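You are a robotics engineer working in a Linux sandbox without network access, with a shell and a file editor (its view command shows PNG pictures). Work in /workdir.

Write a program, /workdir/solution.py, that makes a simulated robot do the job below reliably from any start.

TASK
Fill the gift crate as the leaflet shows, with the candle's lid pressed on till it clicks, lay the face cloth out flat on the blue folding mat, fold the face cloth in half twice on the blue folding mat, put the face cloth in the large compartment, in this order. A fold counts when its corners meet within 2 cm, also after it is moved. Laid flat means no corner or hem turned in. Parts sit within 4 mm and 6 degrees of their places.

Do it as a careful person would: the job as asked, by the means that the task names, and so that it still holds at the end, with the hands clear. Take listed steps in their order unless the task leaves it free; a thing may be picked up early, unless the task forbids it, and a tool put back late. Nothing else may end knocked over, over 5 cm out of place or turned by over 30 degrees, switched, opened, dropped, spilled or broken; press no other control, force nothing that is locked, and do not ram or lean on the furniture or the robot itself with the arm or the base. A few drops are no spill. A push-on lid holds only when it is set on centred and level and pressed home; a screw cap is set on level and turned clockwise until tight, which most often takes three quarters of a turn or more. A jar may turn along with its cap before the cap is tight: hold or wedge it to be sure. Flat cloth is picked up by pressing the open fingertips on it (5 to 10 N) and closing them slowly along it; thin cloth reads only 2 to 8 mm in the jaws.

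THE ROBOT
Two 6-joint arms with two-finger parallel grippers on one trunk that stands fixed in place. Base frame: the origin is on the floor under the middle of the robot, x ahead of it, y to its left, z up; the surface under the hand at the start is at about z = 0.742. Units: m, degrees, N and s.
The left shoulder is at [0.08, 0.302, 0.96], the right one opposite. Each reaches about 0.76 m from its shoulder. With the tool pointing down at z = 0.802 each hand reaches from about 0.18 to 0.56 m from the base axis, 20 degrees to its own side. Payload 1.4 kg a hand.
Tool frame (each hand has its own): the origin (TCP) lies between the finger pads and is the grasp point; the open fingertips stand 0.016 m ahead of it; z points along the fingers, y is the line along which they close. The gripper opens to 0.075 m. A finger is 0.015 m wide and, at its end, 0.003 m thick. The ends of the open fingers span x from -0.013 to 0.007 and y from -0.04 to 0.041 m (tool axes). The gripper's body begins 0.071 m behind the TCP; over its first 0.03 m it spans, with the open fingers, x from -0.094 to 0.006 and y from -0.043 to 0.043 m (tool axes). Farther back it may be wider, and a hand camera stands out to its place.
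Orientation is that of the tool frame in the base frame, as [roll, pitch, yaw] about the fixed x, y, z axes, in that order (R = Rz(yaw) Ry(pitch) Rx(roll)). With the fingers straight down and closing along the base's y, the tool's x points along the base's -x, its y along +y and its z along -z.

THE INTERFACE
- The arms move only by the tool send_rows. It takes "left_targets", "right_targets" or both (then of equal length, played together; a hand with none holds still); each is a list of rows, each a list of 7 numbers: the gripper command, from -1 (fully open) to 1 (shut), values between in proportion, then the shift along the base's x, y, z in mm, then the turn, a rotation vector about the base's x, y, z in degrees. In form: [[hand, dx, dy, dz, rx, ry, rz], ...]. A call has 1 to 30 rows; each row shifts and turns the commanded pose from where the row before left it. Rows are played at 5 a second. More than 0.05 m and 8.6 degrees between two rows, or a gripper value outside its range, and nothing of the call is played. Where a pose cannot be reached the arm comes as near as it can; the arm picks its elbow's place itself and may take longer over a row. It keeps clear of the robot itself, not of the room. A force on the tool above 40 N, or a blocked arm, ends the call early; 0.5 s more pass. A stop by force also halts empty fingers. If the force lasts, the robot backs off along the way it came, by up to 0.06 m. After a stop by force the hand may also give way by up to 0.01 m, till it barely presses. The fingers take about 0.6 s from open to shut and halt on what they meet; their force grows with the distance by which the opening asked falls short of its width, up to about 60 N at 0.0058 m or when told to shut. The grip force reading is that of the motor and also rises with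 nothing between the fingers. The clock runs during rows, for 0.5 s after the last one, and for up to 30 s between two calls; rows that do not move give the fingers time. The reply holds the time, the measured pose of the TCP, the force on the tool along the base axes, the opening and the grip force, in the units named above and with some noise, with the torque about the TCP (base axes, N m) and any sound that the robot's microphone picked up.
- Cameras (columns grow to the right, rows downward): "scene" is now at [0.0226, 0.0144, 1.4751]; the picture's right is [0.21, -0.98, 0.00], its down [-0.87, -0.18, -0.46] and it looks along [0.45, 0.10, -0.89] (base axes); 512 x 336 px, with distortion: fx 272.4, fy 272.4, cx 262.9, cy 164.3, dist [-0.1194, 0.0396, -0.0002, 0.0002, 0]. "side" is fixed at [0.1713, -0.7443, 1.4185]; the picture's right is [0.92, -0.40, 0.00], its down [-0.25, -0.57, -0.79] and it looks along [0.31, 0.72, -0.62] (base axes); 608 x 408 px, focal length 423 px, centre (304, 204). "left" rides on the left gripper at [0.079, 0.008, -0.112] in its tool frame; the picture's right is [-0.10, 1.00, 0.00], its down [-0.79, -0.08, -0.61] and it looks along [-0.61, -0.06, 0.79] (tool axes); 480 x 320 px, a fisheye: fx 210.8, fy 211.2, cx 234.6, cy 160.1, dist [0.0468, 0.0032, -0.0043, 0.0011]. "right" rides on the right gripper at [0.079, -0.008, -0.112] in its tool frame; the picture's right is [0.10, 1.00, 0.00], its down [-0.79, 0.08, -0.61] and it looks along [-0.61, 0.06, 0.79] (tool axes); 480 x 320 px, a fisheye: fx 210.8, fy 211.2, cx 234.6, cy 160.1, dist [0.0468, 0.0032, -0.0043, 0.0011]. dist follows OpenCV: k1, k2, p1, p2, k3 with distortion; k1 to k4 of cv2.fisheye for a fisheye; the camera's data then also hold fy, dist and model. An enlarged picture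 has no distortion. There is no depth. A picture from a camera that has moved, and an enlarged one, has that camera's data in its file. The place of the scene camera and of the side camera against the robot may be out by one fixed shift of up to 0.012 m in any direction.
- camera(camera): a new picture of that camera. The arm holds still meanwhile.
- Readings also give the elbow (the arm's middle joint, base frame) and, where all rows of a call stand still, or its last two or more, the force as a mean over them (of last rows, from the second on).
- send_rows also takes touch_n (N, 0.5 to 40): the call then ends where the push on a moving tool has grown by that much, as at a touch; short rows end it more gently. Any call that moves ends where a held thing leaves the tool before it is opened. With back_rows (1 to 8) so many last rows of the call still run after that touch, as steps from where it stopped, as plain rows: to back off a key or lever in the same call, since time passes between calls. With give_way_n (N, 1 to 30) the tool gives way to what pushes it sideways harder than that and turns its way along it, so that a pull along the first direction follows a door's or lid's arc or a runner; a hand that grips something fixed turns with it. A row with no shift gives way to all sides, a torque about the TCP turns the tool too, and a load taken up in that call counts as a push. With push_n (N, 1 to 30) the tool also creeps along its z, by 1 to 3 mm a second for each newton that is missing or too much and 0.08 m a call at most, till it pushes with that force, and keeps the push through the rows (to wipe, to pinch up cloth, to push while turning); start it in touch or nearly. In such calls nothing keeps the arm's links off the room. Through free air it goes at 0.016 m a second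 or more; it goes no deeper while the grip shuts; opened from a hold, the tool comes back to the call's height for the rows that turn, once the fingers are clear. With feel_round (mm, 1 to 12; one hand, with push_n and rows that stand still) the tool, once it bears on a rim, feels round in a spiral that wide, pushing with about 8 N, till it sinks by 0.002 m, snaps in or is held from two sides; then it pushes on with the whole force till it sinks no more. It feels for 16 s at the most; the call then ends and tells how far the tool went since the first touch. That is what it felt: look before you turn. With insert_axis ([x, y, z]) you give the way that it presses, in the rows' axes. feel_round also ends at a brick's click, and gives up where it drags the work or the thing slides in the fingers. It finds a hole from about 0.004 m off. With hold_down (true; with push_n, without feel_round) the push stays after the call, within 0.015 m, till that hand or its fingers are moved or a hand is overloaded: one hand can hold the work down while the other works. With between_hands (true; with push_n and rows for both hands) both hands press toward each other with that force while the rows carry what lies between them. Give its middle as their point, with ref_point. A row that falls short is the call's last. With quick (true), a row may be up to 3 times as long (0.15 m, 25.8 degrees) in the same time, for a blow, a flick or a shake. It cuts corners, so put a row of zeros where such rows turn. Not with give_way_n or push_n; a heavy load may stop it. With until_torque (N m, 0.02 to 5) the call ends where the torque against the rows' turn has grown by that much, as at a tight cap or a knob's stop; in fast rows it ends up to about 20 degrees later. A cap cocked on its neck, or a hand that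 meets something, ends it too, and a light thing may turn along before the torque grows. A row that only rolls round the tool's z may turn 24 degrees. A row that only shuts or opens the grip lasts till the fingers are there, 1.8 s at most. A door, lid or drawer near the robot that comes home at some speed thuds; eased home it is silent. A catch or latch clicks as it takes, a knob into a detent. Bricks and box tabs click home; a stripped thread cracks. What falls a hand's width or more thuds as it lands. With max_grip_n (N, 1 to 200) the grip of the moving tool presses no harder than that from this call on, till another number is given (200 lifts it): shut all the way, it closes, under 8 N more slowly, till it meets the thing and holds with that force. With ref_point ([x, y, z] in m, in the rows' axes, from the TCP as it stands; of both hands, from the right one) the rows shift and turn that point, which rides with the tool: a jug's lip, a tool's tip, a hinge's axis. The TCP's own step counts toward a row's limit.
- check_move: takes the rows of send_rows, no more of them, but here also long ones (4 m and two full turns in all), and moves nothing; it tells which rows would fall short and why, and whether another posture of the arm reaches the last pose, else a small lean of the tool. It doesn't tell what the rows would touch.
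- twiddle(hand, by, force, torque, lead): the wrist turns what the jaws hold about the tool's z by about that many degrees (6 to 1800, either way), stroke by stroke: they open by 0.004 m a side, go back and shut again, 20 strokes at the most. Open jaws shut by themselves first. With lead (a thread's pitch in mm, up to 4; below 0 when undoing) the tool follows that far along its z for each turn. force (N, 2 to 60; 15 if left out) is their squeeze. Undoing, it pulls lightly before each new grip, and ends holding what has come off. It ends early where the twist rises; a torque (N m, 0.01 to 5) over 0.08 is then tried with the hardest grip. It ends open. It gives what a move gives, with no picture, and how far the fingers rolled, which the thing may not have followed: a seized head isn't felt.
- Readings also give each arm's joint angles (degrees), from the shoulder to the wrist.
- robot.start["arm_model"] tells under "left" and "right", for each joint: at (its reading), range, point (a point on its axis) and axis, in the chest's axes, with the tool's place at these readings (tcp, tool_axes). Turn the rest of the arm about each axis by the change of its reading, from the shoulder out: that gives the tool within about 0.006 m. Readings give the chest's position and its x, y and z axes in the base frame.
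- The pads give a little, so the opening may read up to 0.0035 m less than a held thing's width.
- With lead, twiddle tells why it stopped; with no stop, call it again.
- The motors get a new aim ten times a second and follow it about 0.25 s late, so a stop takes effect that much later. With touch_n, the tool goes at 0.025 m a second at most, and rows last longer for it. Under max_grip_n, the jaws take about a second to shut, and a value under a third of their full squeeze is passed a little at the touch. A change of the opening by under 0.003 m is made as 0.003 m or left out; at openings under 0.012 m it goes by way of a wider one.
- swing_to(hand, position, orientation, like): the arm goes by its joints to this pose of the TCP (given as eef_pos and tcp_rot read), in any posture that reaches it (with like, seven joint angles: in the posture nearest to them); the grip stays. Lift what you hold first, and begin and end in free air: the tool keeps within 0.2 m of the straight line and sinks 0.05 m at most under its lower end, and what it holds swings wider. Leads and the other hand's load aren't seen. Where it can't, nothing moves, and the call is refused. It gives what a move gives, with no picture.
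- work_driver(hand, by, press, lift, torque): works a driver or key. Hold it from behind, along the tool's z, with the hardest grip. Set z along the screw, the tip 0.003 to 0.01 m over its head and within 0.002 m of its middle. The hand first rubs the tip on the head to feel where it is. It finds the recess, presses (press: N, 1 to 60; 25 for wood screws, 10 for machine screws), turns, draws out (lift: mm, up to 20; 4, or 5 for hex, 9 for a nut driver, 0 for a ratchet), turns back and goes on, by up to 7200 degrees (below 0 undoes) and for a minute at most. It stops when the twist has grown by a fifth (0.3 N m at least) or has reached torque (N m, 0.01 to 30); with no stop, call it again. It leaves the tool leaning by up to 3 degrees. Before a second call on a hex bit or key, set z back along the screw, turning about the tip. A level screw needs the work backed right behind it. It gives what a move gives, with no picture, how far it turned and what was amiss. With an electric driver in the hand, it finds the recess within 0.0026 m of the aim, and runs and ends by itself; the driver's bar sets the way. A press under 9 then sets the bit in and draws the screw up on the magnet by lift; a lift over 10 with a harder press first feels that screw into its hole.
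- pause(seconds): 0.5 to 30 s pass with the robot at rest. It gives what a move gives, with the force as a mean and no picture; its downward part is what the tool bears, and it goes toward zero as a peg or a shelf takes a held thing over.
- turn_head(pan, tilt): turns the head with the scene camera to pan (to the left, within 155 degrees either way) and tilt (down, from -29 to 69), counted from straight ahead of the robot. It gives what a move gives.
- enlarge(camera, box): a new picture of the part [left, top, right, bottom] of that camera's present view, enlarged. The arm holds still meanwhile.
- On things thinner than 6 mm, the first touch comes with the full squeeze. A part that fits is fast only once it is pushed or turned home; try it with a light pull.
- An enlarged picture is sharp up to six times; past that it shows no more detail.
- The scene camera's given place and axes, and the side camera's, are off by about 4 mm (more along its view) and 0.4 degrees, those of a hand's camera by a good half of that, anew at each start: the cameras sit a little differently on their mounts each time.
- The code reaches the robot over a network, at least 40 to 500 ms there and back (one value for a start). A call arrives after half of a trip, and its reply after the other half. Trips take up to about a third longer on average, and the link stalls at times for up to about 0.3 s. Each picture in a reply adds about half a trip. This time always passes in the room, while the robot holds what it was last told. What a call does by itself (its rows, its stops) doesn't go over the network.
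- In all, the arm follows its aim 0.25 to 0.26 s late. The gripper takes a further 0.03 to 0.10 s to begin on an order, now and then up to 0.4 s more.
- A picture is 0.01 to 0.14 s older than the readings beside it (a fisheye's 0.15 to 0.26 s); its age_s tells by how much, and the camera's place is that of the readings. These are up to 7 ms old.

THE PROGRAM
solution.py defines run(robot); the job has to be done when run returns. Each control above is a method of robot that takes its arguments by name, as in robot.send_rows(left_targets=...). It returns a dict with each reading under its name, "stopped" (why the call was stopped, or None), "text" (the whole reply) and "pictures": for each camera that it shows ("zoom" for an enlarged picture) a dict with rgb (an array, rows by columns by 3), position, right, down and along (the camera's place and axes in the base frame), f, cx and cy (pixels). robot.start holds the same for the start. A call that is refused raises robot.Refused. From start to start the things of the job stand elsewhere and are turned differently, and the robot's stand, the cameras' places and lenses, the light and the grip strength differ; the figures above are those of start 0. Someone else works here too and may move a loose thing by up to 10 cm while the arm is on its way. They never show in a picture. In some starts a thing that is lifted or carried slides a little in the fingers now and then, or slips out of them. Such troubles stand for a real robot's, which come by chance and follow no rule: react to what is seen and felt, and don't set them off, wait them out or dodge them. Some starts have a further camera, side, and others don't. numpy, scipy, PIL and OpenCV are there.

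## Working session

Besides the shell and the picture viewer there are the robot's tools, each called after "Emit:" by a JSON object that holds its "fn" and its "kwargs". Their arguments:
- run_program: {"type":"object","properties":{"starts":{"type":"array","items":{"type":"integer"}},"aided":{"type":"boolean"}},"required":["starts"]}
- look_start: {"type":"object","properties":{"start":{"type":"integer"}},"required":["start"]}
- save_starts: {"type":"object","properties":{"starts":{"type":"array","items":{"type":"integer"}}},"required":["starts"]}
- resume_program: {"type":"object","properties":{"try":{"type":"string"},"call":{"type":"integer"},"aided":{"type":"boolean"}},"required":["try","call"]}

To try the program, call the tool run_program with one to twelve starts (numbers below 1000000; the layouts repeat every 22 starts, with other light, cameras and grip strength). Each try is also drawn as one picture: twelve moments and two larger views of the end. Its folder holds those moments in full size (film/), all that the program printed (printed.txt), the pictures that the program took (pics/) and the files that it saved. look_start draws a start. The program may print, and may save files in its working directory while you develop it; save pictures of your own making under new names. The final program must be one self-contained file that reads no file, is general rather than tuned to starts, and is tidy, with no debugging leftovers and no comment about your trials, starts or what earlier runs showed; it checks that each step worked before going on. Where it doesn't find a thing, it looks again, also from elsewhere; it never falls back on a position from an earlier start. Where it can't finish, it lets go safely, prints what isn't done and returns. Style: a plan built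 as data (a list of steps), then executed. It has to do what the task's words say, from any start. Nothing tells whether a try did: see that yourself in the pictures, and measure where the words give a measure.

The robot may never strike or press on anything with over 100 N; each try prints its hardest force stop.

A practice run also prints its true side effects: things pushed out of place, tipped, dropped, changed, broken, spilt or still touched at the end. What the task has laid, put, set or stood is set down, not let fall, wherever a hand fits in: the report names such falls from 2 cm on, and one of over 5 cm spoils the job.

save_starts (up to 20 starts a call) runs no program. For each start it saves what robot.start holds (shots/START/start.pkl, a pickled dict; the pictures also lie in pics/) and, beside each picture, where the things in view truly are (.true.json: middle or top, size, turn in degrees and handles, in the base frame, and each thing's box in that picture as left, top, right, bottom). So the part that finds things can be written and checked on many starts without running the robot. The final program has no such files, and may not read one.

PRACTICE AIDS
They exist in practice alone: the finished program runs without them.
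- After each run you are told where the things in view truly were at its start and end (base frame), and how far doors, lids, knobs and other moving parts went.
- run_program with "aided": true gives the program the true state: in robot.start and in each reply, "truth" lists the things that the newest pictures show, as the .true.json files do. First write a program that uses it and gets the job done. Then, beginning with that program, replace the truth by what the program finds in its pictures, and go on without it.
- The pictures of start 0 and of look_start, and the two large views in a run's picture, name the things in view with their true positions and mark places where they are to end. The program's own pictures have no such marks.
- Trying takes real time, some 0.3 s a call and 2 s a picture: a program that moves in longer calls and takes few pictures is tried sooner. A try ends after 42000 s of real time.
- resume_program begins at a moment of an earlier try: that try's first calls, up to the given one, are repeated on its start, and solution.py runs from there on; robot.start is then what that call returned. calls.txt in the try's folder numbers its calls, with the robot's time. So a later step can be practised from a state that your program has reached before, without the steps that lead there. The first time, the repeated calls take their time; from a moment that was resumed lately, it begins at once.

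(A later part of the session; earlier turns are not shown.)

Emit:
{"fn": "run_program", "kwargs": {"starts": [264,265,266,267,269,270,273,276,277,280,283,284], "aided": true}}

```text
start 264: the program ran to its end; ended at 621 s after 406 calls; force stops 0; side effects: none; picture: runs/022_start264/film.png
truly, at the start (base frame, m): crate divider middle [0.47, -0.42, 0.771], turned -6.0 degrees; cork insert middle [0.565, -0.241, 0.753], turned -93.0 degrees; shower gel bottle middle [0.505, 0.464, 0.781], turned 76.0 degrees; lotion bottle middle [0.594, 0.139, 0.781], turned 96.0 degrees; lip balm stick middle [0.532, 0.416, 0.774], turned -127.0 degrees; bath salts jar middle [0.447, 0.369, 0.771], turned -123.0 degrees; travel candle middle [0.525, 0.34, 0.762], turned -117.0 degrees; candle lid middle [0.573, 0.076, 0.746], turned -23.0 degrees; face cloth middle [0.268, 0.43, 0.761], its own corners [[0.309, 0.496, 0.746], [0.219, 0.451, 0.743], [0.213, 0.299, 0.743], [0.375, 0.462, 0.745]], 34% lying open; blue folding mat top [0.38, 0.065, 0.742], turned -90.0 degrees; large compartment top [0.345, -0.23, 0.745], turned -90.0 degrees; gift crate middle [0.38, -0.23, 0.763], turned -90.0 degrees
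truly, at the end (base frame, m): crate divider middle [0.446, -0.231, 0.772], turned 90.0 degrees; cork insert middle [0.486, -0.229, 0.759], turned -90.0 degrees; shower gel bottle middle [0.486, -0.155, 0.799], turned -14.0 degrees; lotion bottle middle [0.486, -0.19, 0.799], turned 46.0 degrees; lip balm stick middle [0.486, -0.22, 0.792], turned 123.0 degrees; bath salts jar middle [0.486, -0.253, 0.789], turned -161.0 degrees; travel candle middle [0.486, -0.298, 0.78], turned -150.0 degrees; candle lid middle [0.573, 0.076, 0.746], turned -23.0 degrees; face cloth middle [0.268, 0.43, 0.761], its own corners [[0.309, 0.496, 0.746], [0.219, 0.451, 0.743], [0.213, 0.299, 0.743], [0.375, 0.462, 0.745]], 34% lying open; blue folding mat top [0.38, 0.065, 0.742], turned -90.0 degrees; large compartment top [0.346, -0.23, 0.745], turned -90.0 degrees; gift crate middle [0.381, -0.23, 0.763], turned -90.0 degrees; divider holder middle [0.47, -0.42, 0.748], turned -6.0 degrees; leaflet middle [0.735, -0.051, 0.873], turned -94.0 degrees

start 265: the program ran to its end; ended at 547 s after 348 calls; force stops 0; side effects: none; picture: runs/022_start265/film.png
truly, at the start (base frame, m): crate divider middle [0.518, -0.563, 0.771], turned -19.0 degrees; cork insert middle [0.735, -0.475, 0.753], turned -21.0 degrees; shower gel bottle middle [0.674, 0.194, 0.781], turned 164.0 degrees; lotion bottle middle [0.609, 0.199, 0.781], turned 159.0 degrees; lip balm stick middle [0.59, 0.278, 0.774], turned 96.0 degrees; bath salts jar middle [0.764, 0.165, 0.771], turned 20.0 degrees; travel candle middle [0.686, -0.052, 0.762], turned -70.0 degrees; candle lid middle [0.553, 0.367, 0.746], turned -74.0 degrees; face cloth middle [0.386, 0.28, 0.762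], its own corners [[0.428, 0.344, 0.748], [0.336, 0.302, 0.743], [0.338, 0.146, 0.743], [0.487, 0.314, 0.745]], 33% lying open; blue folding mat top [0.48, -0.085, 0.742], turned -90.0 degrees; large compartment top [0.445, -0.38, 0.745], turned -90.0 degrees; gift crate middle [0.48, -0.38, 0.763], turned -90.0 degrees
truly, at the end (base frame, m): crate divider middle [0.545, -0.379, 0.772], turned -90.0 degrees; cork insert middle [0.585, -0.378, 0.759], turned -90.0 degrees; shower gel bottle middle [0.586, -0.304, 0.799], turned 85.0 degrees; lotion bottle middle [0.585, -0.338, 0.799], turned 80.0 degrees; lip balm stick middle [0.586, -0.37, 0.792], turned 7.0 degrees; bath salts jar middle [0.586, -0.402, 0.789], turned -69.0 degrees; travel candle middle [0.586, -0.446, 0.78], turned -98.0 degrees; candle lid middle [0.586, -0.446, 0.801], turned 147.0 degrees; face cloth middle [0.446, -0.362, 0.759], its own corners [[0.382, -0.301, 0.749], [0.38, -0.294, 0.77], [0.389, -0.286, 0.757], [0.395, -0.294, 0.754]], 27% lying open; blue folding mat top [0.48, -0.085, 0.742], turned -90.0 degrees; large compartment top [0.445, -0.38, 0.745], turned -90.0 degrees; gift crate middle [0.48, -0.38, 0.763], turned -90.0 degrees; divider holder middle [0.518, -0.564, 0.748], turned -19.0 degrees

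start 266: the program ran to its end; ended at 621 s after 345 calls; force stops 0; side effects: none; picture: runs/022_start266/film.png
truly, at the start (base frame, m): crate divider middle [0.449, -0.425, 0.771], turned 16.0 degrees; cork insert middle [0.763, -0.239, 0.753], turned -32.0 degrees; shower gel bottle middle [0.683, 0.18, 0.781], turned -94.0 degrees; lotion bottle middle [0.539, 0.352, 0.781], turned -173.0 degrees; lip balm stick middle [0.556, 0.415, 0.774], turned 67.0 degrees; bath salts jar middle [0.701, 0.359, 0.771], turned -90.0 degrees; travel candle middle [0.635, 0.474, 0.762], turned -21.0 degrees; candle lid middle [0.501, 0.478, 0.746], turned -23.0 degrees; face cloth middle [0.382, 0.375, 0.761], its own corners [[0.411, 0.445, 0.748], [0.327, 0.389, 0.743], [0.354, 0.234, 0.745], [0.475, 0.428, 0.744]], 33% lying open; blue folding mat top [0.48, 0.065, 0.742], turned -90.0 degrees; large compartment top [0.445, -0.23, 0.745], turned -90.0 degrees; gift crate middle [0.48, -0.23, 0.763], turned -90.0 degrees
truly, at the end (base frame, m): crate divider middle [0.545, -0.231, 0.772], turned 90.0 degrees; cork insert middle [0.585, -0.23, 0.759], turned -90.0 degrees; shower gel bottle middle [0.586, -0.155, 0.799], turned -154.0 degrees; lotion bottle middle [0.586, -0.19, 0.799], turned 97.0 degrees; lip balm stick middle [0.586, -0.223, 0.792], turned 5.0 degrees; bath salts jar middle [0.586, -0.256, 0.789], turned 180.0 degrees; travel candle middle [0.586, -0.298, 0.78], turned -133.0 degrees; candle lid middle [0.586, -0.298, 0.801], turned -73.0 degrees; face cloth middle [0.414, 0.066, 0.748], its own corners [[0.356, 0.207, 0.745], [0.347, -0.069, 0.745], [0.336, -0.06, 0.748], [0.357, 0.204, 0.752]], 51% lying open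; blue folding mat top [0.48, 0.065, 0.742], turned -90.0 degrees; large compartment top [0.445, -0.23, 0.745], turned -90.0 degrees; gift crate middle [0.48, -0.23, 0.763], turned -90.0 degrees; divider holder middle [0.449, -0.425, 0.748], turned 17.0 degrees

start 267: the program ran to its end; ended at 625 s after 420 calls; force stops 0; side effects: none; picture: runs/022_start267/film.png
truly, at the start (base frame, m): crate divider middle [0.36, -0.335, 0.771], turned 7.0 degrees; cork insert middle [0.632, -0.236, 0.753], turned -86.0 degrees; shower gel bottle middle [0.53, 0.546, 0.781], turned -115.0 degrees; lotion bottle middle [0.652, 0.186, 0.781], turned -167.0 degrees; lip balm stick middle [0.662, 0.047, 0.774], turned 157.0 degrees; bath salts jar middle [0.465, 0.551, 0.771], turned 179.0 degrees; travel candle middle [0.49, 0.371, 0.762], turned -37.0 degrees; candle lid middle [0.644, 0.48, 0.746], turned -135.0 degrees; face cloth middle [0.331, 0.354, 0.763], its own corners [[0.355, 0.427, 0.743], [0.283, 0.362, 0.743], [0.308, 0.214, 0.745], [0.428, 0.409, 0.745]], 33% lying open; blue folding mat top [0.43, 0.115, 0.742], turned -90.0 degrees; large compartment top [0.395, -0.18, 0.745], turned -90.0 degrees; gift crate middle [0.43, -0.18, 0.763], turned -90.0 degrees; divider holder middle [0.36, -0.335, 0.748], turned 7.0 degrees
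truly, at the end (base frame, m): crate divider middle [0.496, -0.181, 0.772], turned 90.0 degrees; cork insert middle [0.535, -0.181, 0.759], turned -90.0 degrees; shower gel bottle middle [0.536, -0.106, 0.799], turned 156.0 degrees; lotion bottle middle [0.536, -0.141, 0.799], turned 134.0 degrees; lip balm stick middle [0.536, -0.172, 0.792], turned 104.0 degrees; bath salts jar middle [0.536, -0.205, 0.789], turned -158.0 degrees; travel candle middle [0.536, -0.249, 0.78], turned -137.0 degrees; candle lid middle [0.536, -0.249, 0.801], turned 173.0 degrees; face cloth middle [0.372, 0.12, 0.748], its own corners [[0.299, 0.257, 0.745], [0.306, -0.019, 0.746], [0.309, -0.012, 0.751], [0.31, 0.257, 0.751]], 52% lying open; blue folding mat top [0.43, 0.115, 0.742], turned -90.0 degrees; large compartment top [0.395, -0.181, 0.745], turned -90.0 degrees; gift crate middle [0.43, -0.181, 0.763], turned -90.0 degrees; divider holder middle [0.36, -0.336, 0.748], turned 8.0 degrees; leaflet middle [0.806, -0.029, 0.873], turned -86.0 degrees

start 269: the program ran to its end; ended at 498 s after 329 calls; force stops 0; side effects: none; picture: runs/022_start269/film.png
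truly, at the start (base frame, m): crate divider middle [0.431, -0.557, 0.771], turned 18.0 degrees; cork insert middle [0.651, -0.485, 0.753], turned 31.0 degrees; shower gel bottle middle [0.52, 0.181, 0.781], turned -59.0 degrees; lotion bottle middle [0.526, 0.246, 0.781], turned 22.0 degrees; lip balm stick middle [0.532, 0.124, 0.774], turned 76.0 degrees; bath salts jar middle [0.586, 0.14, 0.771], turned -144.0 degrees; travel candle middle [0.46, 0.131, 0.762], turned -120.0 degrees; candle lid middle [0.451, 0.233, 0.746], turned -2.0 degrees; face cloth middle [0.263, 0.195, 0.761], its own corners [[0.291, 0.268, 0.747], [0.21, 0.211, 0.743], [0.222, 0.062, 0.745], [0.36, 0.241, 0.745]], 33% lying open; blue folding mat top [0.38, -0.085, 0.742], turned -90.0 degrees; large compartment top [0.345, -0.38, 0.745], turned -90.0 degrees; gift crate middle [0.38, -0.38, 0.763], turned -90.0 degrees; divider holder middle [0.431, -0.557, 0.748], turned 18.0 degrees; leaflet middle [0.732, -0.106, 0.873], turned -89.0 degrees
truly, at the end (base frame, m): crate divider middle [0.445, -0.379, 0.772], turned -90.0 degrees; cork insert middle [0.485, -0.378, 0.759], turned -90.0 degrees; shower gel bottle middle [0.485, -0.304, 0.799], turned -139.0 degrees; lotion bottle middle [0.486, -0.339, 0.799], turned -37.0 degrees; lip balm stick middle [0.486, -0.369, 0.792], turned 26.0 degrees; bath salts jar middle [0.486, -0.402, 0.789], turned -164.0 degrees; travel candle middle [0.486, -0.447, 0.78], turned 179.0 degrees; candle lid middle [0.486, -0.447, 0.801], turned -123.0 degrees; face cloth middle [0.355, -0.365, 0.759], its own corners [[0.28, -0.321, 0.749], [0.311, -0.291, 0.778], [0.316, -0.286, 0.774], [0.297, -0.309, 0.749]], 28% lying open; blue folding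 mat top [0.38, -0.085, 0.742], turned -90.0 degrees; large compartment top [0.345, -0.38, 0.745], turned -90.0 degrees; gift crate middle [0.38, -0.38, 0.763], turned -90.0 degrees; divider holder middle [0.432, -0.557, 0.748], turned 18.0 degrees; purple ribbon spool middle [0.338, 0.845, 0.77], turned -90.0 degrees; spool holder middle [0.39, 0.845, 0.747], turned 0.0 degrees

start 270: the program ran to its end; ended at 524 s after 340 calls; force stops 0; side effects: none; picture: runs/022_start270/film.png
truly, at the start (base frame, m): crate divider middle [0.491, -0.414, 0.771], turned -17.0 degrees; cork insert middle [0.766, -0.209, 0.753], turned -171.0 degrees; shower gel bottle middle [0.643, 0.303, 0.781], turned -177.0 degrees; lotion bottle middle [0.716, 0.438, 0.781], turned -16.0 degrees; lip balm stick middle [0.533, 0.373, 0.774], turned -174.0 degrees; bath salts jar middle [0.697, 0.184, 0.771], turned -45.0 degrees; travel candle middle [0.556, 0.29, 0.762], turned -104.0 degrees; candle lid middle [0.702, 0.284, 0.746], turned -54.0 degrees; face cloth middle [0.365, 0.35, 0.763], its own corners [[0.411, 0.401, 0.743], [0.32, 0.369, 0.743], [0.309, 0.222, 0.743], [0.469, 0.378, 0.744]], 31% lying open; blue folding mat top [0.48, 0.065, 0.742], turned -90.0 degrees; large compartment top [0.445, -0.23, 0.745], turned -90.0 degrees; gift crate middle [0.48, -0.23, 0.763], turned -90.0 degrees
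truly, at the end (base frame, m): crate divider middle [0.547, -0.231, 0.772], turned 90.0 degrees; cork insert middle [0.587, -0.232, 0.759], turned -90.0 degrees; shower gel bottle middle [0.588, -0.157, 0.799], turned 93.0 degrees; lotion bottle middle [0.587, -0.193, 0.799], turned -113.0 degrees; lip balm stick middle [0.588, -0.224, 0.792], turned 98.0 degrees; bath salts jar middle [0.587, -0.257, 0.789], turned -106.0 degrees; travel candle middle [0.587, -0.3, 0.78], turned 167.0 degrees; candle lid middle [0.587, -0.3, 0.801], turned -105.0 degrees; face cloth middle [0.441, -0.222, 0.759], its own corners [[0.371, -0.164, 0.749], [0.369, -0.155, 0.764], [0.383, -0.144, 0.753], [0.377, -0.175, 0.756]], 28% lying open; blue folding mat top [0.48, 0.065, 0.742], turned -90.0 degrees; large compartment top [0.447, -0.23, 0.745], turned -90.0 degrees; divider holder middle [0.491, -0.414, 0.748], turned -17.0 degrees; gift crate middle [0.482, -0.231, 0.763], turned -90.0 degrees

start 273: the program ran to its end; ended at 623 s after 373 calls; force stops 1, the hardest at 40 N; side effects: face cloth is still touched; picture: runs/022_start273/film.png
truly, at the start (base frame, m): crate divider middle [0.441, -0.428, 0.771], turned 5.0 degrees; cork insert middle [0.747, -0.381, 0.753], turned -156.0 degrees; shower gel bottle middle [0.566, 0.204, 0.781], turned -168.0 degrees; lotion bottle middle [0.656, 0.24, 0.781], turned 2.0 degrees; lip balm stick middle [0.513, 0.265, 0.774], turned 69.0 degrees; bath salts jar middle [0.589, 0.319, 0.771], turned -40.0 degrees; travel candle middle [0.424, 0.47, 0.762], turned 136.0 degrees; candle lid middle [0.688, 0.123, 0.746], turned -75.0 degrees; face cloth middle [0.386, 0.272, 0.761], its own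 corners [[0.414, 0.344, 0.748], [0.332, 0.286, 0.743], [0.359, 0.132, 0.745], [0.481, 0.324, 0.745]], 34% lying open; blue folding mat top [0.48, 0.015, 0.742], turned -90.0 degrees; large compartment top [0.445, -0.28, 0.745], turned -90.0 degrees; gift crate middle [0.48, -0.28, 0.763], turned -90.0 degrees; divider holder middle [0.441, -0.428, 0.748], turned 5.0 degrees
truly, at the end (base frame, m): crate divider middle [0.546, -0.283, 0.772], turned 90.0 degrees; cork insert middle [0.586, -0.28, 0.759], turned -90.0 degrees; shower gel bottle middle [0.587, -0.207, 0.799], turned 121.0 degrees; lotion bottle middle [0.587, -0.241, 0.799], turned -69.0 degrees; lip balm stick middle [0.587, -0.272, 0.792], turned 2.0 degrees; bath salts jar middle [0.586, -0.306, 0.789], turned -112.0 degrees; travel candle middle [0.586, -0.348, 0.78], turned 37.0 degrees; candle lid middle [0.586, -0.348, 0.801], turned -84.0 degrees; face cloth middle [0.477, 0.016, 0.745], its own corners [[0.344, 0.161, 0.745], [0.339, -0.116, 0.746], [0.613, -0.125, 0.746], [0.613, 0.14, 0.757]], 99% lying open; blue folding mat top [0.48, 0.015, 0.742], turned -90.0 degrees; large compartment top [0.446, -0.281, 0.745], turned -90.0 degrees; gift crate middle [0.481, -0.281, 0.763], turned -90.0 degrees; leaflet middle [0.855, 0.06, 0.873], turned -85.0 degrees; divider holder middle [0.441, -0.429, 0.748], turned 5.0 degrees

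start 276: the program ran to its end; ended at 247 s after 184 calls; force stops 0; side effects: none; picture: runs/022_start276/film.png
truly, at the start (base frame, m): crate divider middle [0.447, -0.521, 0.771], turned -8.0 degrees; cork insert middle [0.686, -0.339, 0.753], turned 105.0 degrees; shower gel bottle middle [0.441, 0.378, 0.781], turned -121.0 degrees; lotion bottle middle [0.64, 0.155, 0.781], turned -164.0 degrees; lip balm stick middle [0.505, 0.224, 0.774], turned 20.0 degrees; bath salts jar middle [0.554, 0.254, 0.771], turned -170.0 degrees; travel candle middle [0.624, 0.378, 0.762], turned -57.0 degrees; candle lid middle [0.585, 0.179, 0.746], turned -90.0 degrees; face cloth middle [0.379, 0.256, 0.761], its own corners [[0.405, 0.329, 0.745], [0.327, 0.268, 0.743], [0.358, 0.115, 0.745], [0.478, 0.307, 0.745]], 33% lying open; blue folding mat top [0.43, -0.035, 0.742], turned -90.0 degrees; large compartment top [0.395, -0.33, 0.745], turned -90.0 degrees; gift crate middle [0.43, -0.33, 0.763], turned -90.0 degrees
truly, at the end (base frame, m): crate divider middle [0.487, -0.329, 0.772], turned -88.0 degrees; cork insert middle [0.524, -0.329, 0.759], turned -89.0 degrees; shower gel bottle middle [0.441, 0.378, 0.781], turned -121.0 degrees; lotion bottle middle [0.64, 0.155, 0.781], turned -164.0 degrees; lip balm stick middle [0.495, -0.176, 0.751], turned 6.0 degrees; bath salts jar middle [0.554, 0.254, 0.771], turned -170.0 degrees; travel candle middle [0.624, 0.378, 0.762], turned -57.0 degrees; candle lid middle [0.585, 0.179, 0.746], turned -90.0 degrees; face cloth middle [0.379, 0.256, 0.761], its own corners [[0.405, 0.329, 0.745], [0.327, 0.268, 0.743], [0.358, 0.115, 0.745], [0.478, 0.307, 0.745]], 33% lying open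; blue folding mat top [0.43, -0.035, 0.742], turned -90.0 degrees; large compartment top [0.387, -0.333, 0.745], turned -88.0 degrees; gift crate middle [0.422, -0.332, 0.763], turned -88.0 degrees; divider holder middle [0.447, -0.523, 0.748], turned -7.0 degrees; leaflet middle [0.798, -0.004, 0.873], turned -84.0 degrees; yellow ribbon spool middle [0.336, 0.895, 0.77], turned -90.0 degrees

start 277: the program ran to its end; ended at 627 s after 411 calls; force stops 0; side effects: none; picture: runs/022_start277/film.png
truly, at the start (base frame, m): crate divider middle [0.524, -0.565, 0.771], turned -5.0 degrees; cork insert middle [0.786, -0.465, 0.753], turned -167.0 degrees; shower gel bottle middle [0.522, 0.387, 0.781], turned -131.0 degrees; lotion bottle middle [0.713, 0.278, 0.781], turned 52.0 degrees; lip balm stick middle [0.703, 0.21, 0.774], turned 68.0 degrees; bath salts jar middle [0.656, 0.131, 0.771], turned -142.0 degrees; travel candle middle [0.592, 0.277, 0.762], turned -68.0 degrees; candle lid middle [0.719, -0.077, 0.746], turned -7.0 degrees; face cloth middle [0.48, 0.156, 0.761], its own corners [[0.507, 0.229, 0.747], [0.427, 0.169, 0.743], [0.452, 0.016, 0.745], [0.577, 0.206, 0.747]], 34% lying open; blue folding mat top [0.53, -0.085, 0.742], turned -90.0 degrees; large compartment top [0.495, -0.38, 0.745], turned -90.0 degrees; gift crate middle [0.53, -0.38, 0.763], turned -90.0 degrees
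truly, at the end (base frame, m): crate divider middle [0.536, -0.365, 0.772], turned 97.0 degrees; cork insert middle [0.575, -0.361, 0.759], turned -83.0 degrees; shower gel bottle middle [0.567, -0.288, 0.799], turned 136.0 degrees; lotion bottle middle [0.571, -0.323, 0.799], turned -41.0 degrees; lip balm stick middle [0.575, -0.353, 0.792], turned -5.0 degrees; bath salts jar middle [0.578, -0.385, 0.789], turned -176.0 degrees; travel candle middle [0.584, -0.43, 0.78], turned -161.0 degrees; candle lid middle [0.584, -0.43, 0.801], turned -76.0 degrees; face cloth middle [0.48, 0.156, 0.761], its own corners [[0.507, 0.229, 0.747], [0.427, 0.169, 0.743], [0.453, 0.017, 0.745], [0.577, 0.206, 0.747]], 34% lying open; blue folding mat top [0.53, -0.085, 0.742], turned -90.0 degrees; large compartment top [0.436, -0.378, 0.745], turned -83.0 degrees; leaflet middle [0.862, -0.043, 0.873], turned -87.0 degrees; gift crate middle [0.471, -0.374, 0.763], turned -83.0 degrees

start 280: the program ran to its end; ended at 576 s after 388 calls; force stops 0; side effects: none; picture: runs/022_start280/film.png
truly, at the start (base frame, m): crate divider middle [0.441, -0.536, 0.771], turned 16.0 degrees; cork insert middle [0.72, -0.48, 0.753], turned 91.0 degrees; shower gel bottle middle [0.628, 0.219, 0.781], turned 54.0 degrees; lotion bottle middle [0.685, 0.044, 0.781], turned 51.0 degrees; lip balm stick middle [0.568, 0.139, 0.774], turned 83.0 degrees; bath salts jar middle [0.55, 0.219, 0.771], turned 166.0 degrees; travel candle middle [0.668, 0.104, 0.762], turned -144.0 degrees; candle lid middle [0.722, 0.223, 0.746], turned 1.0 degrees; face cloth middle [0.352, 0.164, 0.761], its own corners [[0.389, 0.231, 0.747], [0.3, 0.182, 0.743], [0.311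, 0.024, 0.744], [0.451, 0.208, 0.744]], 33% lying open; blue folding mat top [0.48, -0.085, 0.742], turned -90.0 degrees; large compartment top [0.445, -0.38, 0.745], turned -90.0 degrees; gift crate middle [0.48, -0.38, 0.763], turned -90.0 degrees
truly, at the end (base frame, m): crate divider middle [0.545, -0.379, 0.772], turned -90.0 degrees; cork insert middle [0.585, -0.378, 0.759], turned -90.0 degrees; shower gel bottle middle [0.585, -0.304, 0.799], turned -25.0 degrees; lotion bottle middle [0.586, -0.339, 0.799], turned -9.0 degrees; lip balm stick middle [0.586, -0.37, 0.792], turned 2.0 degrees; bath salts jar middle [0.586, -0.403, 0.789], turned 86.0 degrees; travel candle middle [0.586, -0.448, 0.78], turned 136.0 degrees; candle lid middle [0.586, -0.448, 0.801], turned -126.0 degrees; face cloth middle [0.441, -0.373, 0.759], its own corners [[0.373, -0.327, 0.749], [0.387, -0.29, 0.771], [0.403, -0.287, 0.774], [0.379, -0.319, 0.753]], 29% lying open; blue folding mat top [0.48, -0.085, 0.742], turned -90.0 degrees; large compartment top [0.445, -0.38, 0.745], turned -90.0 degrees; divider holder middle [0.441, -0.538, 0.748], turned 16.0 degrees; gift crate middle [0.48, -0.38, 0.763], turned -90.0 degrees; yellow ribbon spool middle [0.386, 0.845, 0.77], turned -90.0 degrees; purple ribbon spool middle [0.438, 0.845, 0.77], turned -90.0 degrees

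start 283: the program ran to its end; ended at 622 s after 405 calls; force stops 0; side effects: face cloth is still touched; picture: runs/022_start283/film.png
truly, at the start (base frame, m): crate divider middle [0.456, -0.486, 0.771], turned -16.0 degrees; cork insert middle [0.679, -0.195, 0.753], turned 92.0 degrees; shower gel bottle middle [0.435, 0.373, 0.781], turned 166.0 degrees; lotion bottle middle [0.525, 0.217, 0.781], turned -53.0 degrees; lip balm stick middle [0.693, 0.071, 0.774], turned 62.0 degrees; bath salts jar middle [0.588, 0.201, 0.771], turned 71.0 degrees; travel candle middle [0.684, 0.227, 0.762], turned 90.0 degrees; candle lid middle [0.783, 0.232, 0.746], turned 122.0 degrees; face cloth middle [0.372, 0.24, 0.761], its own corners [[0.408, 0.311, 0.743], [0.322, 0.257, 0.743], [0.328, 0.104, 0.745], [0.475, 0.279, 0.745]], 34% lying open; blue folding mat top [0.48, -0.035, 0.742], turned -90.0 degrees; large compartment top [0.445, -0.33, 0.745], turned -90.0 degrees; gift crate middle [0.48, -0.33, 0.763], turned -90.0 degrees
truly, at the end (base frame, m): crate divider middle [0.545, -0.33, 0.772], turned -90.0 degrees; cork insert middle [0.585, -0.328, 0.759], turned -90.0 degrees; shower gel bottle middle [0.585, -0.252, 0.799], turned 75.0 degrees; lotion bottle middle [0.585, -0.288, 0.799], turned -123.0 degrees; lip balm stick middle [0.586, -0.319, 0.792], turned 4.0 degrees; bath salts jar middle [0.586, -0.352, 0.789], turned 2.0 degrees; travel candle middle [0.586, -0.396, 0.78], turned 0.0 degrees; candle lid middle [0.586, -0.396, 0.801], turned 5.0 degrees; face cloth middle [0.441, -0.325, 0.759], its own corners [[0.37, -0.276, 0.749], [0.372, -0.26, 0.765], [0.377, -0.25, 0.757], [0.38, -0.264, 0.753]],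 25% lying open; blue folding mat top [0.48, -0.035, 0.742], turned -90.0 degrees; large compartment top [0.445, -0.329, 0.745], turned -90.0 degrees; gift crate middle [0.48, -0.329, 0.763], turned -90.0 degrees; divider holder middle [0.456, -0.487, 0.748], turned -15.0 degrees

start 284: the program ran to its end; ended at 621 s after 439 calls; force stops 0; side effects: none; picture: runs/022_start284/film.png
truly, at the start (base frame, m): crate divider middle [0.392, -0.374, 0.771], turned -21.0 degrees; cork insert middle [0.617, -0.142, 0.753], turned -93.0 degrees; shower gel bottle middle [0.521, 0.357, 0.781], turned -173.0 degrees; lotion bottle middle [0.573, 0.482, 0.781], turned 116.0 degrees; lip balm stick middle [0.754, 0.431, 0.774], turned 150.0 degrees; bath salts jar middle [0.48, 0.448, 0.771], turned 104.0 degrees; travel candle middle [0.619, 0.313, 0.762], turned 176.0 degrees; candle lid middle [0.606, 0.416, 0.746], turned -136.0 degrees; face cloth middle [0.343, 0.455, 0.762], its own corners [[0.386, 0.506, 0.743], [0.294, 0.478, 0.743], [0.286, 0.324, 0.743], [0.449, 0.489, 0.744]], 33% lying open; blue folding mat top [0.43, 0.115, 0.742], turned -90.0 degrees; large compartment top [0.395, -0.18, 0.745], turned -90.0 degrees; gift crate middle [0.43, -0.18, 0.763], turned -90.0 degrees; divider holder middle [0.392, -0.374, 0.748], turned -21.0 degrees
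truly, at the end (base frame, m): crate divider middle [0.496, -0.182, 0.772], turned 90.0 degrees; cork insert middle [0.536, -0.18, 0.759], turned -90.0 degrees; shower gel bottle middle [0.537, -0.106, 0.799], turned 96.0 degrees; lotion bottle middle [0.537, -0.141, 0.799], turned 26.0 degrees; lip balm stick middle [0.536, -0.172, 0.792], turned 67.0 degrees; bath salts jar middle [0.537, -0.205, 0.789], turned 44.0 degrees; travel candle middle [0.536, -0.249, 0.781], turned 103.0 degrees; candle lid middle [0.545, 0.483, 0.746], turned -138.0 degrees; face cloth middle [0.343, 0.455, 0.762], its own corners [[0.386, 0.506, 0.743], [0.294, 0.478, 0.743], [0.286, 0.324, 0.743], [0.449, 0.489, 0.744]], 33% lying open; blue folding mat top [0.43, 0.115, 0.742], turned -90.0 degrees; large compartment top [0.396, -0.181, 0.745], turned -90.0 degrees; gift crate middle [0.431, -0.181, 0.763], turned -90.0 degrees; divider holder middle [0.392, -0.374, 0.748], turned -22.0 degrees
```

```bash
cd /workdir/dev; cat sum.sh; for d in ../runs/022_start*; do echo "== ${d##*start} $(grep -E 'PACK|SPREAD|FOLD|STOW' $d/log.txt | sed -E 's/\[([0-9]+) ([0-9]+)s\] *(PACK )?(...).*/\4@\2/' | tr '\n' ' ') $(grep END $d/log.txt)"; grep -E "PRINT|Error" $d/log.txt | cut -c1-150; done
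```

```text
# sum.sh RUN [pattern]: one-screen digest of a batch
for d in /workdir/runs/$1_start*; do echo "== ${d##*start}: $(grep -E "${2:-PRINT|  ! |SLIDE|HOME|QUIT|Traceback|Error}" $d/log.txt | sed -E 's/HOME ([a-z ]+) \[.*/+\1/; s/(SLIDE [a-z]+).*/\1/; s/; the commanded pose is now the measured one//; s/send_rows//; s/ +/ /g' | cut -c1-130 | tr '\n' ' ')"; done
== 264 div@27 ins@60 lip@87 lot@134 sho@181 can@226 bat@293  [406 621s] END wall 2396 cpu 41
== 265 div@25 ins@58 lip@111 lot@162 sho@210 can@262 bat@311 lid@363 SPR@421 FOL@458 FOL@492 STO@522  [348 547s] END wall 2476 cpu 34
[348 547s] PRINT All steps are done.
== 266 div@30 ins@64 lip@158 lot@237 sho@290 can@348 bat@401 lid@459 SPR@523 FOL@587  [345 621s] END wall 2535 cpu 35
[107 194s] PRINT lip balm: a hand was stopped on its way: stopped in row 8 (right hand): the held thing left the tool; the commanded pose is now the m
== 267 div@26 ins@55 lip@85 lot@130 sho@176 can@222 bat@298 lid@470 SPR@528 FOL@582 FOL@617  [420 625s] END wall 2517 cpu 48
[216 328s] PRINT bath salts: a hand was stopped on its way: stopped in row 9 (right hand): the held thing left the tool; the commanded pose is now the
[241 367s] PRINT bath salts: a hand was stopped on its way: stopped in row 9 (right hand): the held thing left the tool; the commanded pose is now the
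[277 411s] PRINT bath salts: a hand was stopped on its way: stopped in row 10 (right hand): the held thing left the tool; the commanded pose is now th
== 269 div@25 ins@56 lip@106 lot@137 sho@183 can@247 bat@278 lid@323 SPR@379 FOL@413 FOL@447 STO@476  [329 498s] END wall 2335 cpu 34
[329 498s] PRINT All steps are done.
== 270 div@24 ins@52 lip@112 lot@160 sho@206 can@253 bat@298 lid@343 SPR@401 FOL@438 FOL@470 STO@497  [340 523s] END wall 2363 cpu 33
[340 523s] PRINT All steps are done.
== 273 div@29 ins@120 lip@186 lot@238 sho@292 can@342 bat@411 lid@507 SPR@571 FOL@610  [373 622s] END wall 2433 cpu 41
[97 126s] PRINT insert: the insert is no longer where it was
[276 452s] PRINT bath salts: the right hand was stopped: stopped in row 2 (right hand): the force on the tool passed its limit at 40 N (the readings a
== 276 div@23 ins@55 lip@159  [184 247s] END wall 928 cpu 22
[95 120s] PRINT insert: the insert has shifted too far in the jaws
[139 188s] PRINT lip balm: a hand was stopped on its way: stopped in row 10 (right hand): the held thing left the tool; the commanded pose is now the 
[154 204s] PRINT lip balm: the hand did not get to the lip balm
[162 218s] PRINT lip balm: the hand did not get to the lip balm
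[176 234s] PRINT lip balm: the hand did not get to the lip balm
[184 247s] PRINT lip balm: the hand did not get to the lip balm
== 277 div@25 ins@99 lip@273 lot@321 sho@372 can@417 bat@463 lid@512 SPR@618  [411 627s] END wall 2232 cpu 43
[96 145s] PRINT insert: the crate is no longer where it was
[173 234s] PRINT insert: the insert has shifted too far in the jaws
== 280 div@24 ins@57 lip@134 lot@195 sho@242 can@290 bat@336 lid@382 SPR@440 FOL@473 FOL@507 STO@553  [388 576s] END wall 2726 cpu 37
[345 521s] PRINT face cloth: the jaws did not get hold of it [0.0347]
[388 576s] PRINT All steps are done.
== 283 div@25 ins@57 lip@118 lot@166 sho@214 can@258 bat@306 lid@352 SPR@512 FOL@544 FOL@576 STO@606  [405 622s] END wall 2641 cpu 44
== 284 div@25 ins@54 lip@77 lot@123 sho@169 can@213 bat@269 lid@598  [439 621s] END wall 2345 cpu 41
[420 602s] PRINT lid: the lid is no longer where it was
```

```bash
cd /workdir; cat src/g_crate.py
```

```text
# ---------------------------------------------------------------- filling the crate

@dataclass
class Fit:
    """Where a part belongs in its host's frame, how deep its seat is, how the hand may be tilted, the way in,
    and the force in newtons that presses it home.

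    Each point of the way says how far the part's low edge is ahead of the side of the mouth and how deep in it,
    in millimetres, and the part's slant and yaw in degrees. The low edge dips in short of that side and is pushed
    against it, which the soft wrist allows; then the part is brought level.
    """
    host: str
    place: Pose
    depth: float
    tilts: tuple
    way: tuple
    force: float = 8


FITS = {
    "divider": Fit("crate", level((0.066, 0, CRATE_FLOOR), 90), 0.040, (-20, 30),
                   ((-2, 6, 5, 0), (6, 7, 5, 0), (6, 9, 1.5, 0), (6, 10, -1, 0),
                    (6, 11, -1.5, 1.2), (6, 12, -2, -1.2), (3, 15, -1, 0))),
    "insert": Fit("crate", level((0.1022, 0, CRATE_FLOOR), -90), 0.040, (0, 45),
                  ((-4, 6, 5, 0), (4, 7, 5, 0), (4, 9, 1.5, 0), (3, 13, -1, 0))),
    "lid": Fit("candle", Pose((0, 0, 0.0365)), 0.0075, (15, 35), ((-3, 3.5, -12, 0), (1, 4.5, -12, 0), (2, 4.5, -4, 0), (1, 5.5, 0, 0)), 28),
    **{name: Fit("insert", Pose((x / 1000, 0, 0.012)), 0.014, (30, 40),
                 ((-0.15 * radius, 3.5, 18, 0), (2, 5.5, 18, 0), (3, 5.5, 18, 0), (3, 8, 0, 0)), 28 if name == "candle" else 8)
       for name, (x, radius) in HOLES.items()}}

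GRIP_FORCE = 40
CRATE_LEEWAY = 0.043


class Packer:
    """Puts the parts in their places. The right hand seats them; what it can't take as it lies goes by way of the mat."""

    def __init__(self, bench):
        self.bench, self.rig, self.parts = bench, bench.rig, bench.parts
        self.presses = self.slides = 0
        self.crate_spot = self.carry = None

    def pack(self, name):
        part, trouble = self.parts[name], None
        self.rig.snapped, self.presses, self.slides = False, 0, 0
        for _ in range(20):
            try:
                if trouble:
                    self.free_hands()
                    self.bench.find(self.parts["crate"])
                    self.bench.find(part, self.goal(part))
                trouble = None
                if not self.is_home(part):
                    self.advance(part)
                if self.is_home(part):
                    part.seated_in = self.parts[FITS[name].host]
                    if part.round:
                        part.pose = self.goal(part).at_height(part.pose.p[2])
                    return
            except Failed as failure:
                trouble = failure
                print(f"{name}: {trouble}")
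        raise trouble or Failed(f"the {name} does not sit in its place")

    def goal(self, part):
        fit = FITS[part.name]
        return self.parts[fit.host].pose @ fit.place

    def entering(self, part, goal, onward, ahead, dip, slant, yaw=0):
        """The part's pose at a point of its way into the goal."""
        fit = FITS[part.name]
        turn = about(UP, yaw) @ about(np.cross(UP, onward), slant)
        edge = onward * part.half[0] * np.sign(fit.way[0][2])
        return Pose(goal.p + (fit.depth - dip / 1000) * UP + ahead / 1000 * onward + edge - turn @ edge, turn @ goal.R)

    def entries(self, part, goal):
        """The part's poses right over the goal, ready to enter it with one or the other end first."""
        ways = [self.parts["crate"].pose.R[:, 0]] * 2 if part.round else [goal.R[:, 0], -goal.R[:, 0]]
        return stack([self.entering(part, goal, onward, 0, -10, FITS[part.name].way[0][2]) for onward in ways])

    def is_home(self, part):
        if part.name == "lid":
            return self.rig.snapped
        off, top = self.goal(part).inv() @ part.pose, 2 * part.middle
        turn = 0 if part.round else abs(wrap(off.yaw, 180 if part.name == "divider" else 360))
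        return norm(off(top) - top) < 0.0045 and abs(off.p[2]) < 0.0035 and max(off.lean, turn) < 4

    def stages(self, part):
        """Poses on a free spot of the mat that both hands reach well."""
        mat, things = self.bench.mat, self.bench.things(part)
        spots = mat([(x, y, 0) for x in np.arange(-0.11, 0.1, 0.02) for y in np.arange(-0.1, 0.1, 0.02)])
        room = np.min([thing.distance(spots + 0.01 * UP) for thing in things], 0)
        spot = spots[np.argmin(norm(spots[:, :2] - (0.37, 0)) - 3 * np.minimum(room, 0.11))]
        poses = [level(spot, yaw) for yaw in ([0] if part.round else range(0, 360, 60))]
        if part.round and part.pose.lean > 45:
            poses += [part.resting(spot, pose.R) for pose in resting_poses(part, True)[::4]]
        return poses

    def advance(self, part):
        """Takes the part one stretch toward its place, or first slides what is out of reach nearer."""
        bench, fit, crate = self.bench, FITS[part.name], self.parts["crate"]
        off = self.goal(part).inv() @ part.pose
        # the candle sits so tight that pulling it out again would take the insert along
        if part.round and norm(off.p[:2]) < 0.005 and off.p[2] < 0.7 * fit.depth and (self.presses < 2 or part.name == "candle"):
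            self.press(part)
            return
        planner = Planner(part, bench.arms, bench.things(part))
        if part.name == "divider":
            unhindered = Planner(part, bench.arms, [])
            self.crate_spot = self.crate_spot or crate.pose

            def cost_with_crate_at(pose):
                goal = pose @ fit.place
                if norm(pose.p - self.crate_spot.p) > CRATE_LEEWAY and pose is not crate.pose:
                    return np.inf
                return pose.angle_to(crate.pose) / 3 + unhindered.rate("right", goal, self.entries(part, goal))[0].min()

            if self.slide(crate, cost_with_crate_at):
                return
        if self.slide(part, planner.cost_to_take):
            return
        goal = self.goal(part)
        carry = self.carry = planner.carry(goal, self.entries(part, goal), fit.tilts, self.stages(part))
        if carry is None:
            raise Failed(f"there is no way to take the {part.name} as it lies")
        self.pick(part, carry)
        self.presses = 0
        if carry.final:
            self.seat(carry.arm, self.parts[fit.host].pose.inv() @ carry.place)
        else:
            self.set_down(carry.arm, carry.place)

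    def approach(self, arm, part, grip, width):
        """Brings the hand over the grip and finds the part anew with the hand's own camera."""
        tool = part.pose @ grip
        centres, radii, _ = HAND_BALLS[arm.hand]
        rise = part.pose(part.hull)[:, 2].max() + 0.015 - (tool(centres)[:, 2] - radii).min()
        self.bench.hover(arm, tool.raised(max(rise, 0.03)), width)
        view = self.rig.look(arm.hand, part.pose(part.hull) if part.round else None, 0.02)
        leeway = doubt(4, 4 if part.round else 2, 0.3, 2 * part.shows_yaw(part.pose))
        if not self.bench.accept(part, track(view, part, part.pose, leeway, self.bench.things())):
            raise Failed(f"the {part.name} is no longer where it was")
        tool = part.pose @ grip
        self.rig.guide(arm, [tool.raised(max(rise - 0.01, 0.02)), tool], ease=3)
        if norm(arm.pose.p - tool.p) > 0.007:
            raise Failed(f"the hand did not get to the {part.name}")

    def slide(self, part, cost_at):
        """Draws the part over the table with shut fingertips, if that brings it into easier reach."""
        mat = Part("mat", "mat", [box(*1000 * MAT_HALF, (-5, 0))], pose=self.bench.mat)
        plan = plan_slide(part, self.bench.arms, self.bench.things(part) + [mat], cost_at, 3 + 3 * self.slides)
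        if plan is None:
            return False
        self.slides += 1
        arm, tool, shift, end = plan
        self.approach(arm, part, part.pose.inv() @ tool, 0.0)
        tool, way, steps = arm.aim, unit(shift), np.arange(0.003, 0.03, 0.001)
        gaps = hand_clearance(arm, stack([tool.shifted((step - 0.003) * way) for step in steps]), 0, [part])[0]
        bearing_down = tool.raised(-HOOKS[part.name][2])
        drawn = bearing_down.shifted(shift + steps[np.argmax(gaps <= 0)] * way)
        self.rig.guide(arm, [bearing_down, drawn], 0.03 if part.round else 0.07, rows=2)
        short, eased = np.clip((drawn.p - arm.pose.p) @ way, 0, 0.015), drawn.shifted(-0.006 * way)
        self.rig.guide(arm, [drawn.shifted(short * way), eased, eased.at_height(tool.p[2] + 0.035)], 0.07, rows=2)
        start = part.pose
        self.bench.settle(part, end)
        self.bench.find(part, start)
        return True

    def pick(self, part, carry):
        arm, hold = carry.arm, carry.hold
        self.approach(arm, part, carry.grip, hold.width + hold.spare)
        self.rig.grip({arm.hand: 0.0}, max_grip_n=GRIP_FORCE)
        if not max(hold.width - 0.008, 0.0015) < arm.opening < hold.width + 0.004:
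            raise Failed(f"the jaws did not close on the {part.name}")
        # the jaws centre the part and turn it square to themselves
        slack = (part.pose @ carry.grip).twist_to(arm.pose) * (1, 0, 1, 0, 1, 0)
        arm.load, arm.held = part, carry.grip.nudged(slack).inv()

    def measure_load(self, arm, view, leeway, slack=0.8):
        """Finds how the load truly lies in the jaws. It can slide along the pads and turn about their normal."""
        part, axes = arm.load, arm.pose.R
        if arm.opening < 0.0015:
            raise Failed(f"the {part.name} has slipped out of the jaws")
        guess = arm.pose @ arm.held
        swing = np.r_[np.cross(axes[:, 1], guess(part.middle) - arm.pose.p), axes[:, 1]] * np.radians(1)
        freedoms = np.array([np.r_[axes[:, 0], 0, 0, 0] / 1000, np.r_[axes[:, 2], 0, 0, 0] / 1000, swing])
        slack = doubt(slack, slack, 0.6 * slack, 0 if part.round else slack)
        near, far = (track(view, part, guess, freedoms.T @ np.diag(np.square(sizes)) @ freedoms + slack, self.bench.things())
                     for sizes in (np.multiply(leeway, (1, 1, 1.5)), np.minimum(np.multiply(leeway, (3, 3, 9)), 9)))
        sighting = far if far.quality > near.quality + 0.12 else near
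        if sighting.quality > 0.4:
            arm.held = arm.pose.inv() @ sighting.pose
        part.pose = arm.pose @ arm.held

    def sight(self, arm, place, leeway, host=None):
        """Measures the load in the jaws, and the host under it. Returns whether the host is where it was."""
        part, things, found = arm.load, self.bench.things(), True
        hull = (arm.pose @ arm.held)(part.hull)
        around = place.p + np.array([(x, y, 0.012) for x in (-0.025, 0.025) for y in (-0.045, 0.045)])
        view = self.rig.look(arm.hand, np.r_[hull, around] if part.round else None, 0.01)
        edge_on = part.name == "divider"
        self.measure_load(arm, view, 0 if edge_on else leeway)
        if host:
            uncertainty = doubt(1.5 * leeway, 0.75 * leeway, 0.2, 0 if host.round else leeway / 2)
            sighting = track(view, host, host.pose, uncertainty, things)
            if sighting.quality < SURE:
                farther = track(view, host, host.pose, uncertainty + doubt(5, 0, 2 * host.round, 0), things)
                sighting = farther if farther.quality > max(sighting.quality, LIKELY) + 0.12 else sighting
            found = sighting.quality > LIKELY
            if found:
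                crate = self.parts["crate"]
                self.bench.settle(crate, crate.pose.shifted(sighting.pose.p - host.pose.p))
                self.bench.settle(host, sighting.pose)
        if edge_on:
            view = self.rig.look("scene", np.r_[hull, place(part.hull)], 0.04)
            if host and found:
                view.pose = host.pose @ track(view, host, host.pose, doubt(2, 0, 0, 0.5), things).pose.inv() @ view.pose
            self.measure_load(arm, view, max(leeway, 1.5), slack=0.3 if host else 1.5)
        return found

    def set_down(self, arm, place):
        self.bench.hover(arm, place.raised(0.02) @ arm.held.inv())
        self.sight(arm, place, 1.5)
        self.rig.guide(arm, [place.raised(height) @ arm.held.inv() for height in (0.012, -0.0005)], 0.05, ease=2)
        self.let_go(arm)

    def let_go(self, arm):
        """Opens the jaws as far as there is room, and rises clear of what they held."""
        part, tool = arm.load, arm.pose
        part.pose, arm.load = tool @ arm.held, None
        widths = np.minimum(arm.opening + np.array([0.016, 0.012, 0.009, 0.006]), FULL_OPENING)
        things = self.bench.things() if part.holes else self.bench.things(part)
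        room = hand_clearance(arm, stack([tool] * len(widths)), widths, things)[0]
        self.rig.grip({arm.hand: widths[np.argmax(np.minimum(room, 0.001))]})
        self.rig.guide(arm, tool.raised(part.pose(part.hull)[:, 2].max() + 0.01 - tool(TIP)[2]))

    def free_hands(self):
        """After a mishap: sets down what is still held, and lifts both hands clear."""
        self.rig.call("pause", seconds=0.5)
        for arm in self.bench.arms.values():
            if arm.load and arm.opening < 0.0015:
                arm.load.pose, arm.load = None, None
            if not arm.load and arm.width == 0:
                self.rig.grip({arm.hand: min(arm.opening + 0.012, FULL_OPENING)})
            if arm.pose.p[2] < 0.88:
                self.rig.move({arm.hand: arm.aim.raised(0.88 - arm.pose.p[2])}, 0.12)
            self.rig.take_bearings(arm)
        for arm in self.bench.arms.values():
            if arm.load:
                spot = self.stages(arm.load)[0].p
                places = stack([arm.load.resting(spot, about(UP, yaw) @ self.carry.place.R) for yaw in range(0, 360, 10)])
                costs = awkwardness(arm, places @ arm.held.inv(), arm.opening + 0.016, self.bench.things(arm.load), 0.02)
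                self.set_down(arm, places[costs.argmin()])

    def seat(self, arm, place):
        """Lines the load up by eye over its place in the host's frame, and works it in from a slant."""
        part, fit, rig = arm.load, FITS[arm.load.name], self.rig
        host, rear = self.parts[fit.host], self.parts["crate"].pose.R[:, 0]
        onward = rear if part.round else (host.pose @ place).R[:, 0] * (1 if arm.held.R[0, 0] > 0 else -1)
        back, _, slant, _ = fit.way[0]

        def tool(*point):
            return self.entering(part, host.pose @ place, onward, *point) @ arm.held.inv()

        def sunk():
            self.sight(arm, host.pose @ place, 1 if part.round else 2, None if host.round else host)
            off = (host.pose @ place).inv() @ part.pose
            high = off.p[2] + (0 if part.round else abs(off.R[2, 0]) * part.half[0])
            return (fit.depth - high) * (norm(off.p[:2]) < 0.008)

        self.bench.hover(arm, tool(back, -18, slant))
        if not self.sight(arm, host.pose @ place, 2, host):
            raise Failed(f"the {host.name} is no longer where it was")
        for attempt in range(6):
            last = stack([tool(0, 1000 * fit.depth - 4, 0)])
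            if awkwardness(arm, last, arm.opening, self.bench.things(part), 0)[0] == np.inf:
                raise Failed(f"the {part.name} has shifted too far in the jaws")
            aside = 0.0004 * attempt * direction(137 * attempt)
            for _ in range(3):
                rig.guide(arm, tool(back, -5, slant).shifted(aside), 0.06, ease=3)
                rig.come_to_rest(arm)
                self.sight(arm, host.pose @ place, 0.7, host)
                if norm((part.pose.p - tool(back, -5, slant)(arm.held.p) - aside)[:2]) < 0.0015:
                    break
            rig.guide(arm, [tool(*point).shifted(aside) for point in fit.way], 0.04, rows=2, rest=1)
            if sunk() > (0.002 if host.round else 0.003):
                bias = (0.0005 * onward + 0.0012 * rear) * (not host.round)
                rig.guide(arm, tool(0, 1000 * fit.depth + 1.5, 0).shifted(bias), 0.05, ease=2)
                if sunk() > max(fit.depth - 0.006, 0.003):
                    break
            rig.guide(arm, arm.aim.raised(tool(0, -10, 0).p[2] - arm.aim.p[2]), 0.08, ease=2)
            self.sight(arm, host.pose @ place, 2, host)
        else:
            raise Failed(f"the {part.name} did not go in")
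        self.let_go(arm)
        if host.round:
            self.press(part)
        else:
            self.inspect(part)

    def press(self, part):
        """Presses on the part's top with shut fingertips, toward its high side."""
        arm = self.bench.arms["right"]
        top = part.pose(2 * part.middle) - 0.07 * at_height(part.pose.R[:, 2], 0)
        out = bearing(top - arm.chain.base)
        axes = [attitude(out, tilt, roll) for tilt in range(10, 41, 5) for roll in range(-90, 91, 30)]
        tools = stack([Pose(top - R @ TIP, R) for R in axes])
        things = self.bench.things(part, self.parts["candle"])
        tool = tools[np.argmin(awkwardness(arm, tools.raised(-0.008), 0, things, 0.03) + 20 * tools.R[:, 2, 2])]
        self.approach(arm, part, part.pose.inv() @ tool, 0.0)
        tool = arm.aim
        self.rig.play({arm.hand: []}, 12, push_n=FITS[part.name].force + min(2 * self.presses, 2), insert_axis=[0, 0, -1])
        self.presses += 1
        self.rig.move({arm.hand: tool.raised(0.05)}, 0.1)
        self.rig.take_bearings(arm)
        self.inspect(part)

    def review(self, part):
        """Finds how the part and all that it sits in truly lie; returns whether the part shows."""
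        guesses, lean = [part.pose], 0
        if part.name in FITS:
            self.review(self.parts[FITS[part.name].host])
            guesses, lean = [self.goal(part), part.pose], 1.5
        if part.round and part.seated_in:
            return True
        return self.bench.accept(part, self.bench.close_look(part, guesses, doubt(2.5, lean, lean, 0 if part.round else 1)))

    def inspect(self, part):
        self.bench.travel({})
        if not self.review(part) and not (part.name == "lid" and self.rig.snapped):
            raise Failed(f"the {part.name} is not seen in its place")
```

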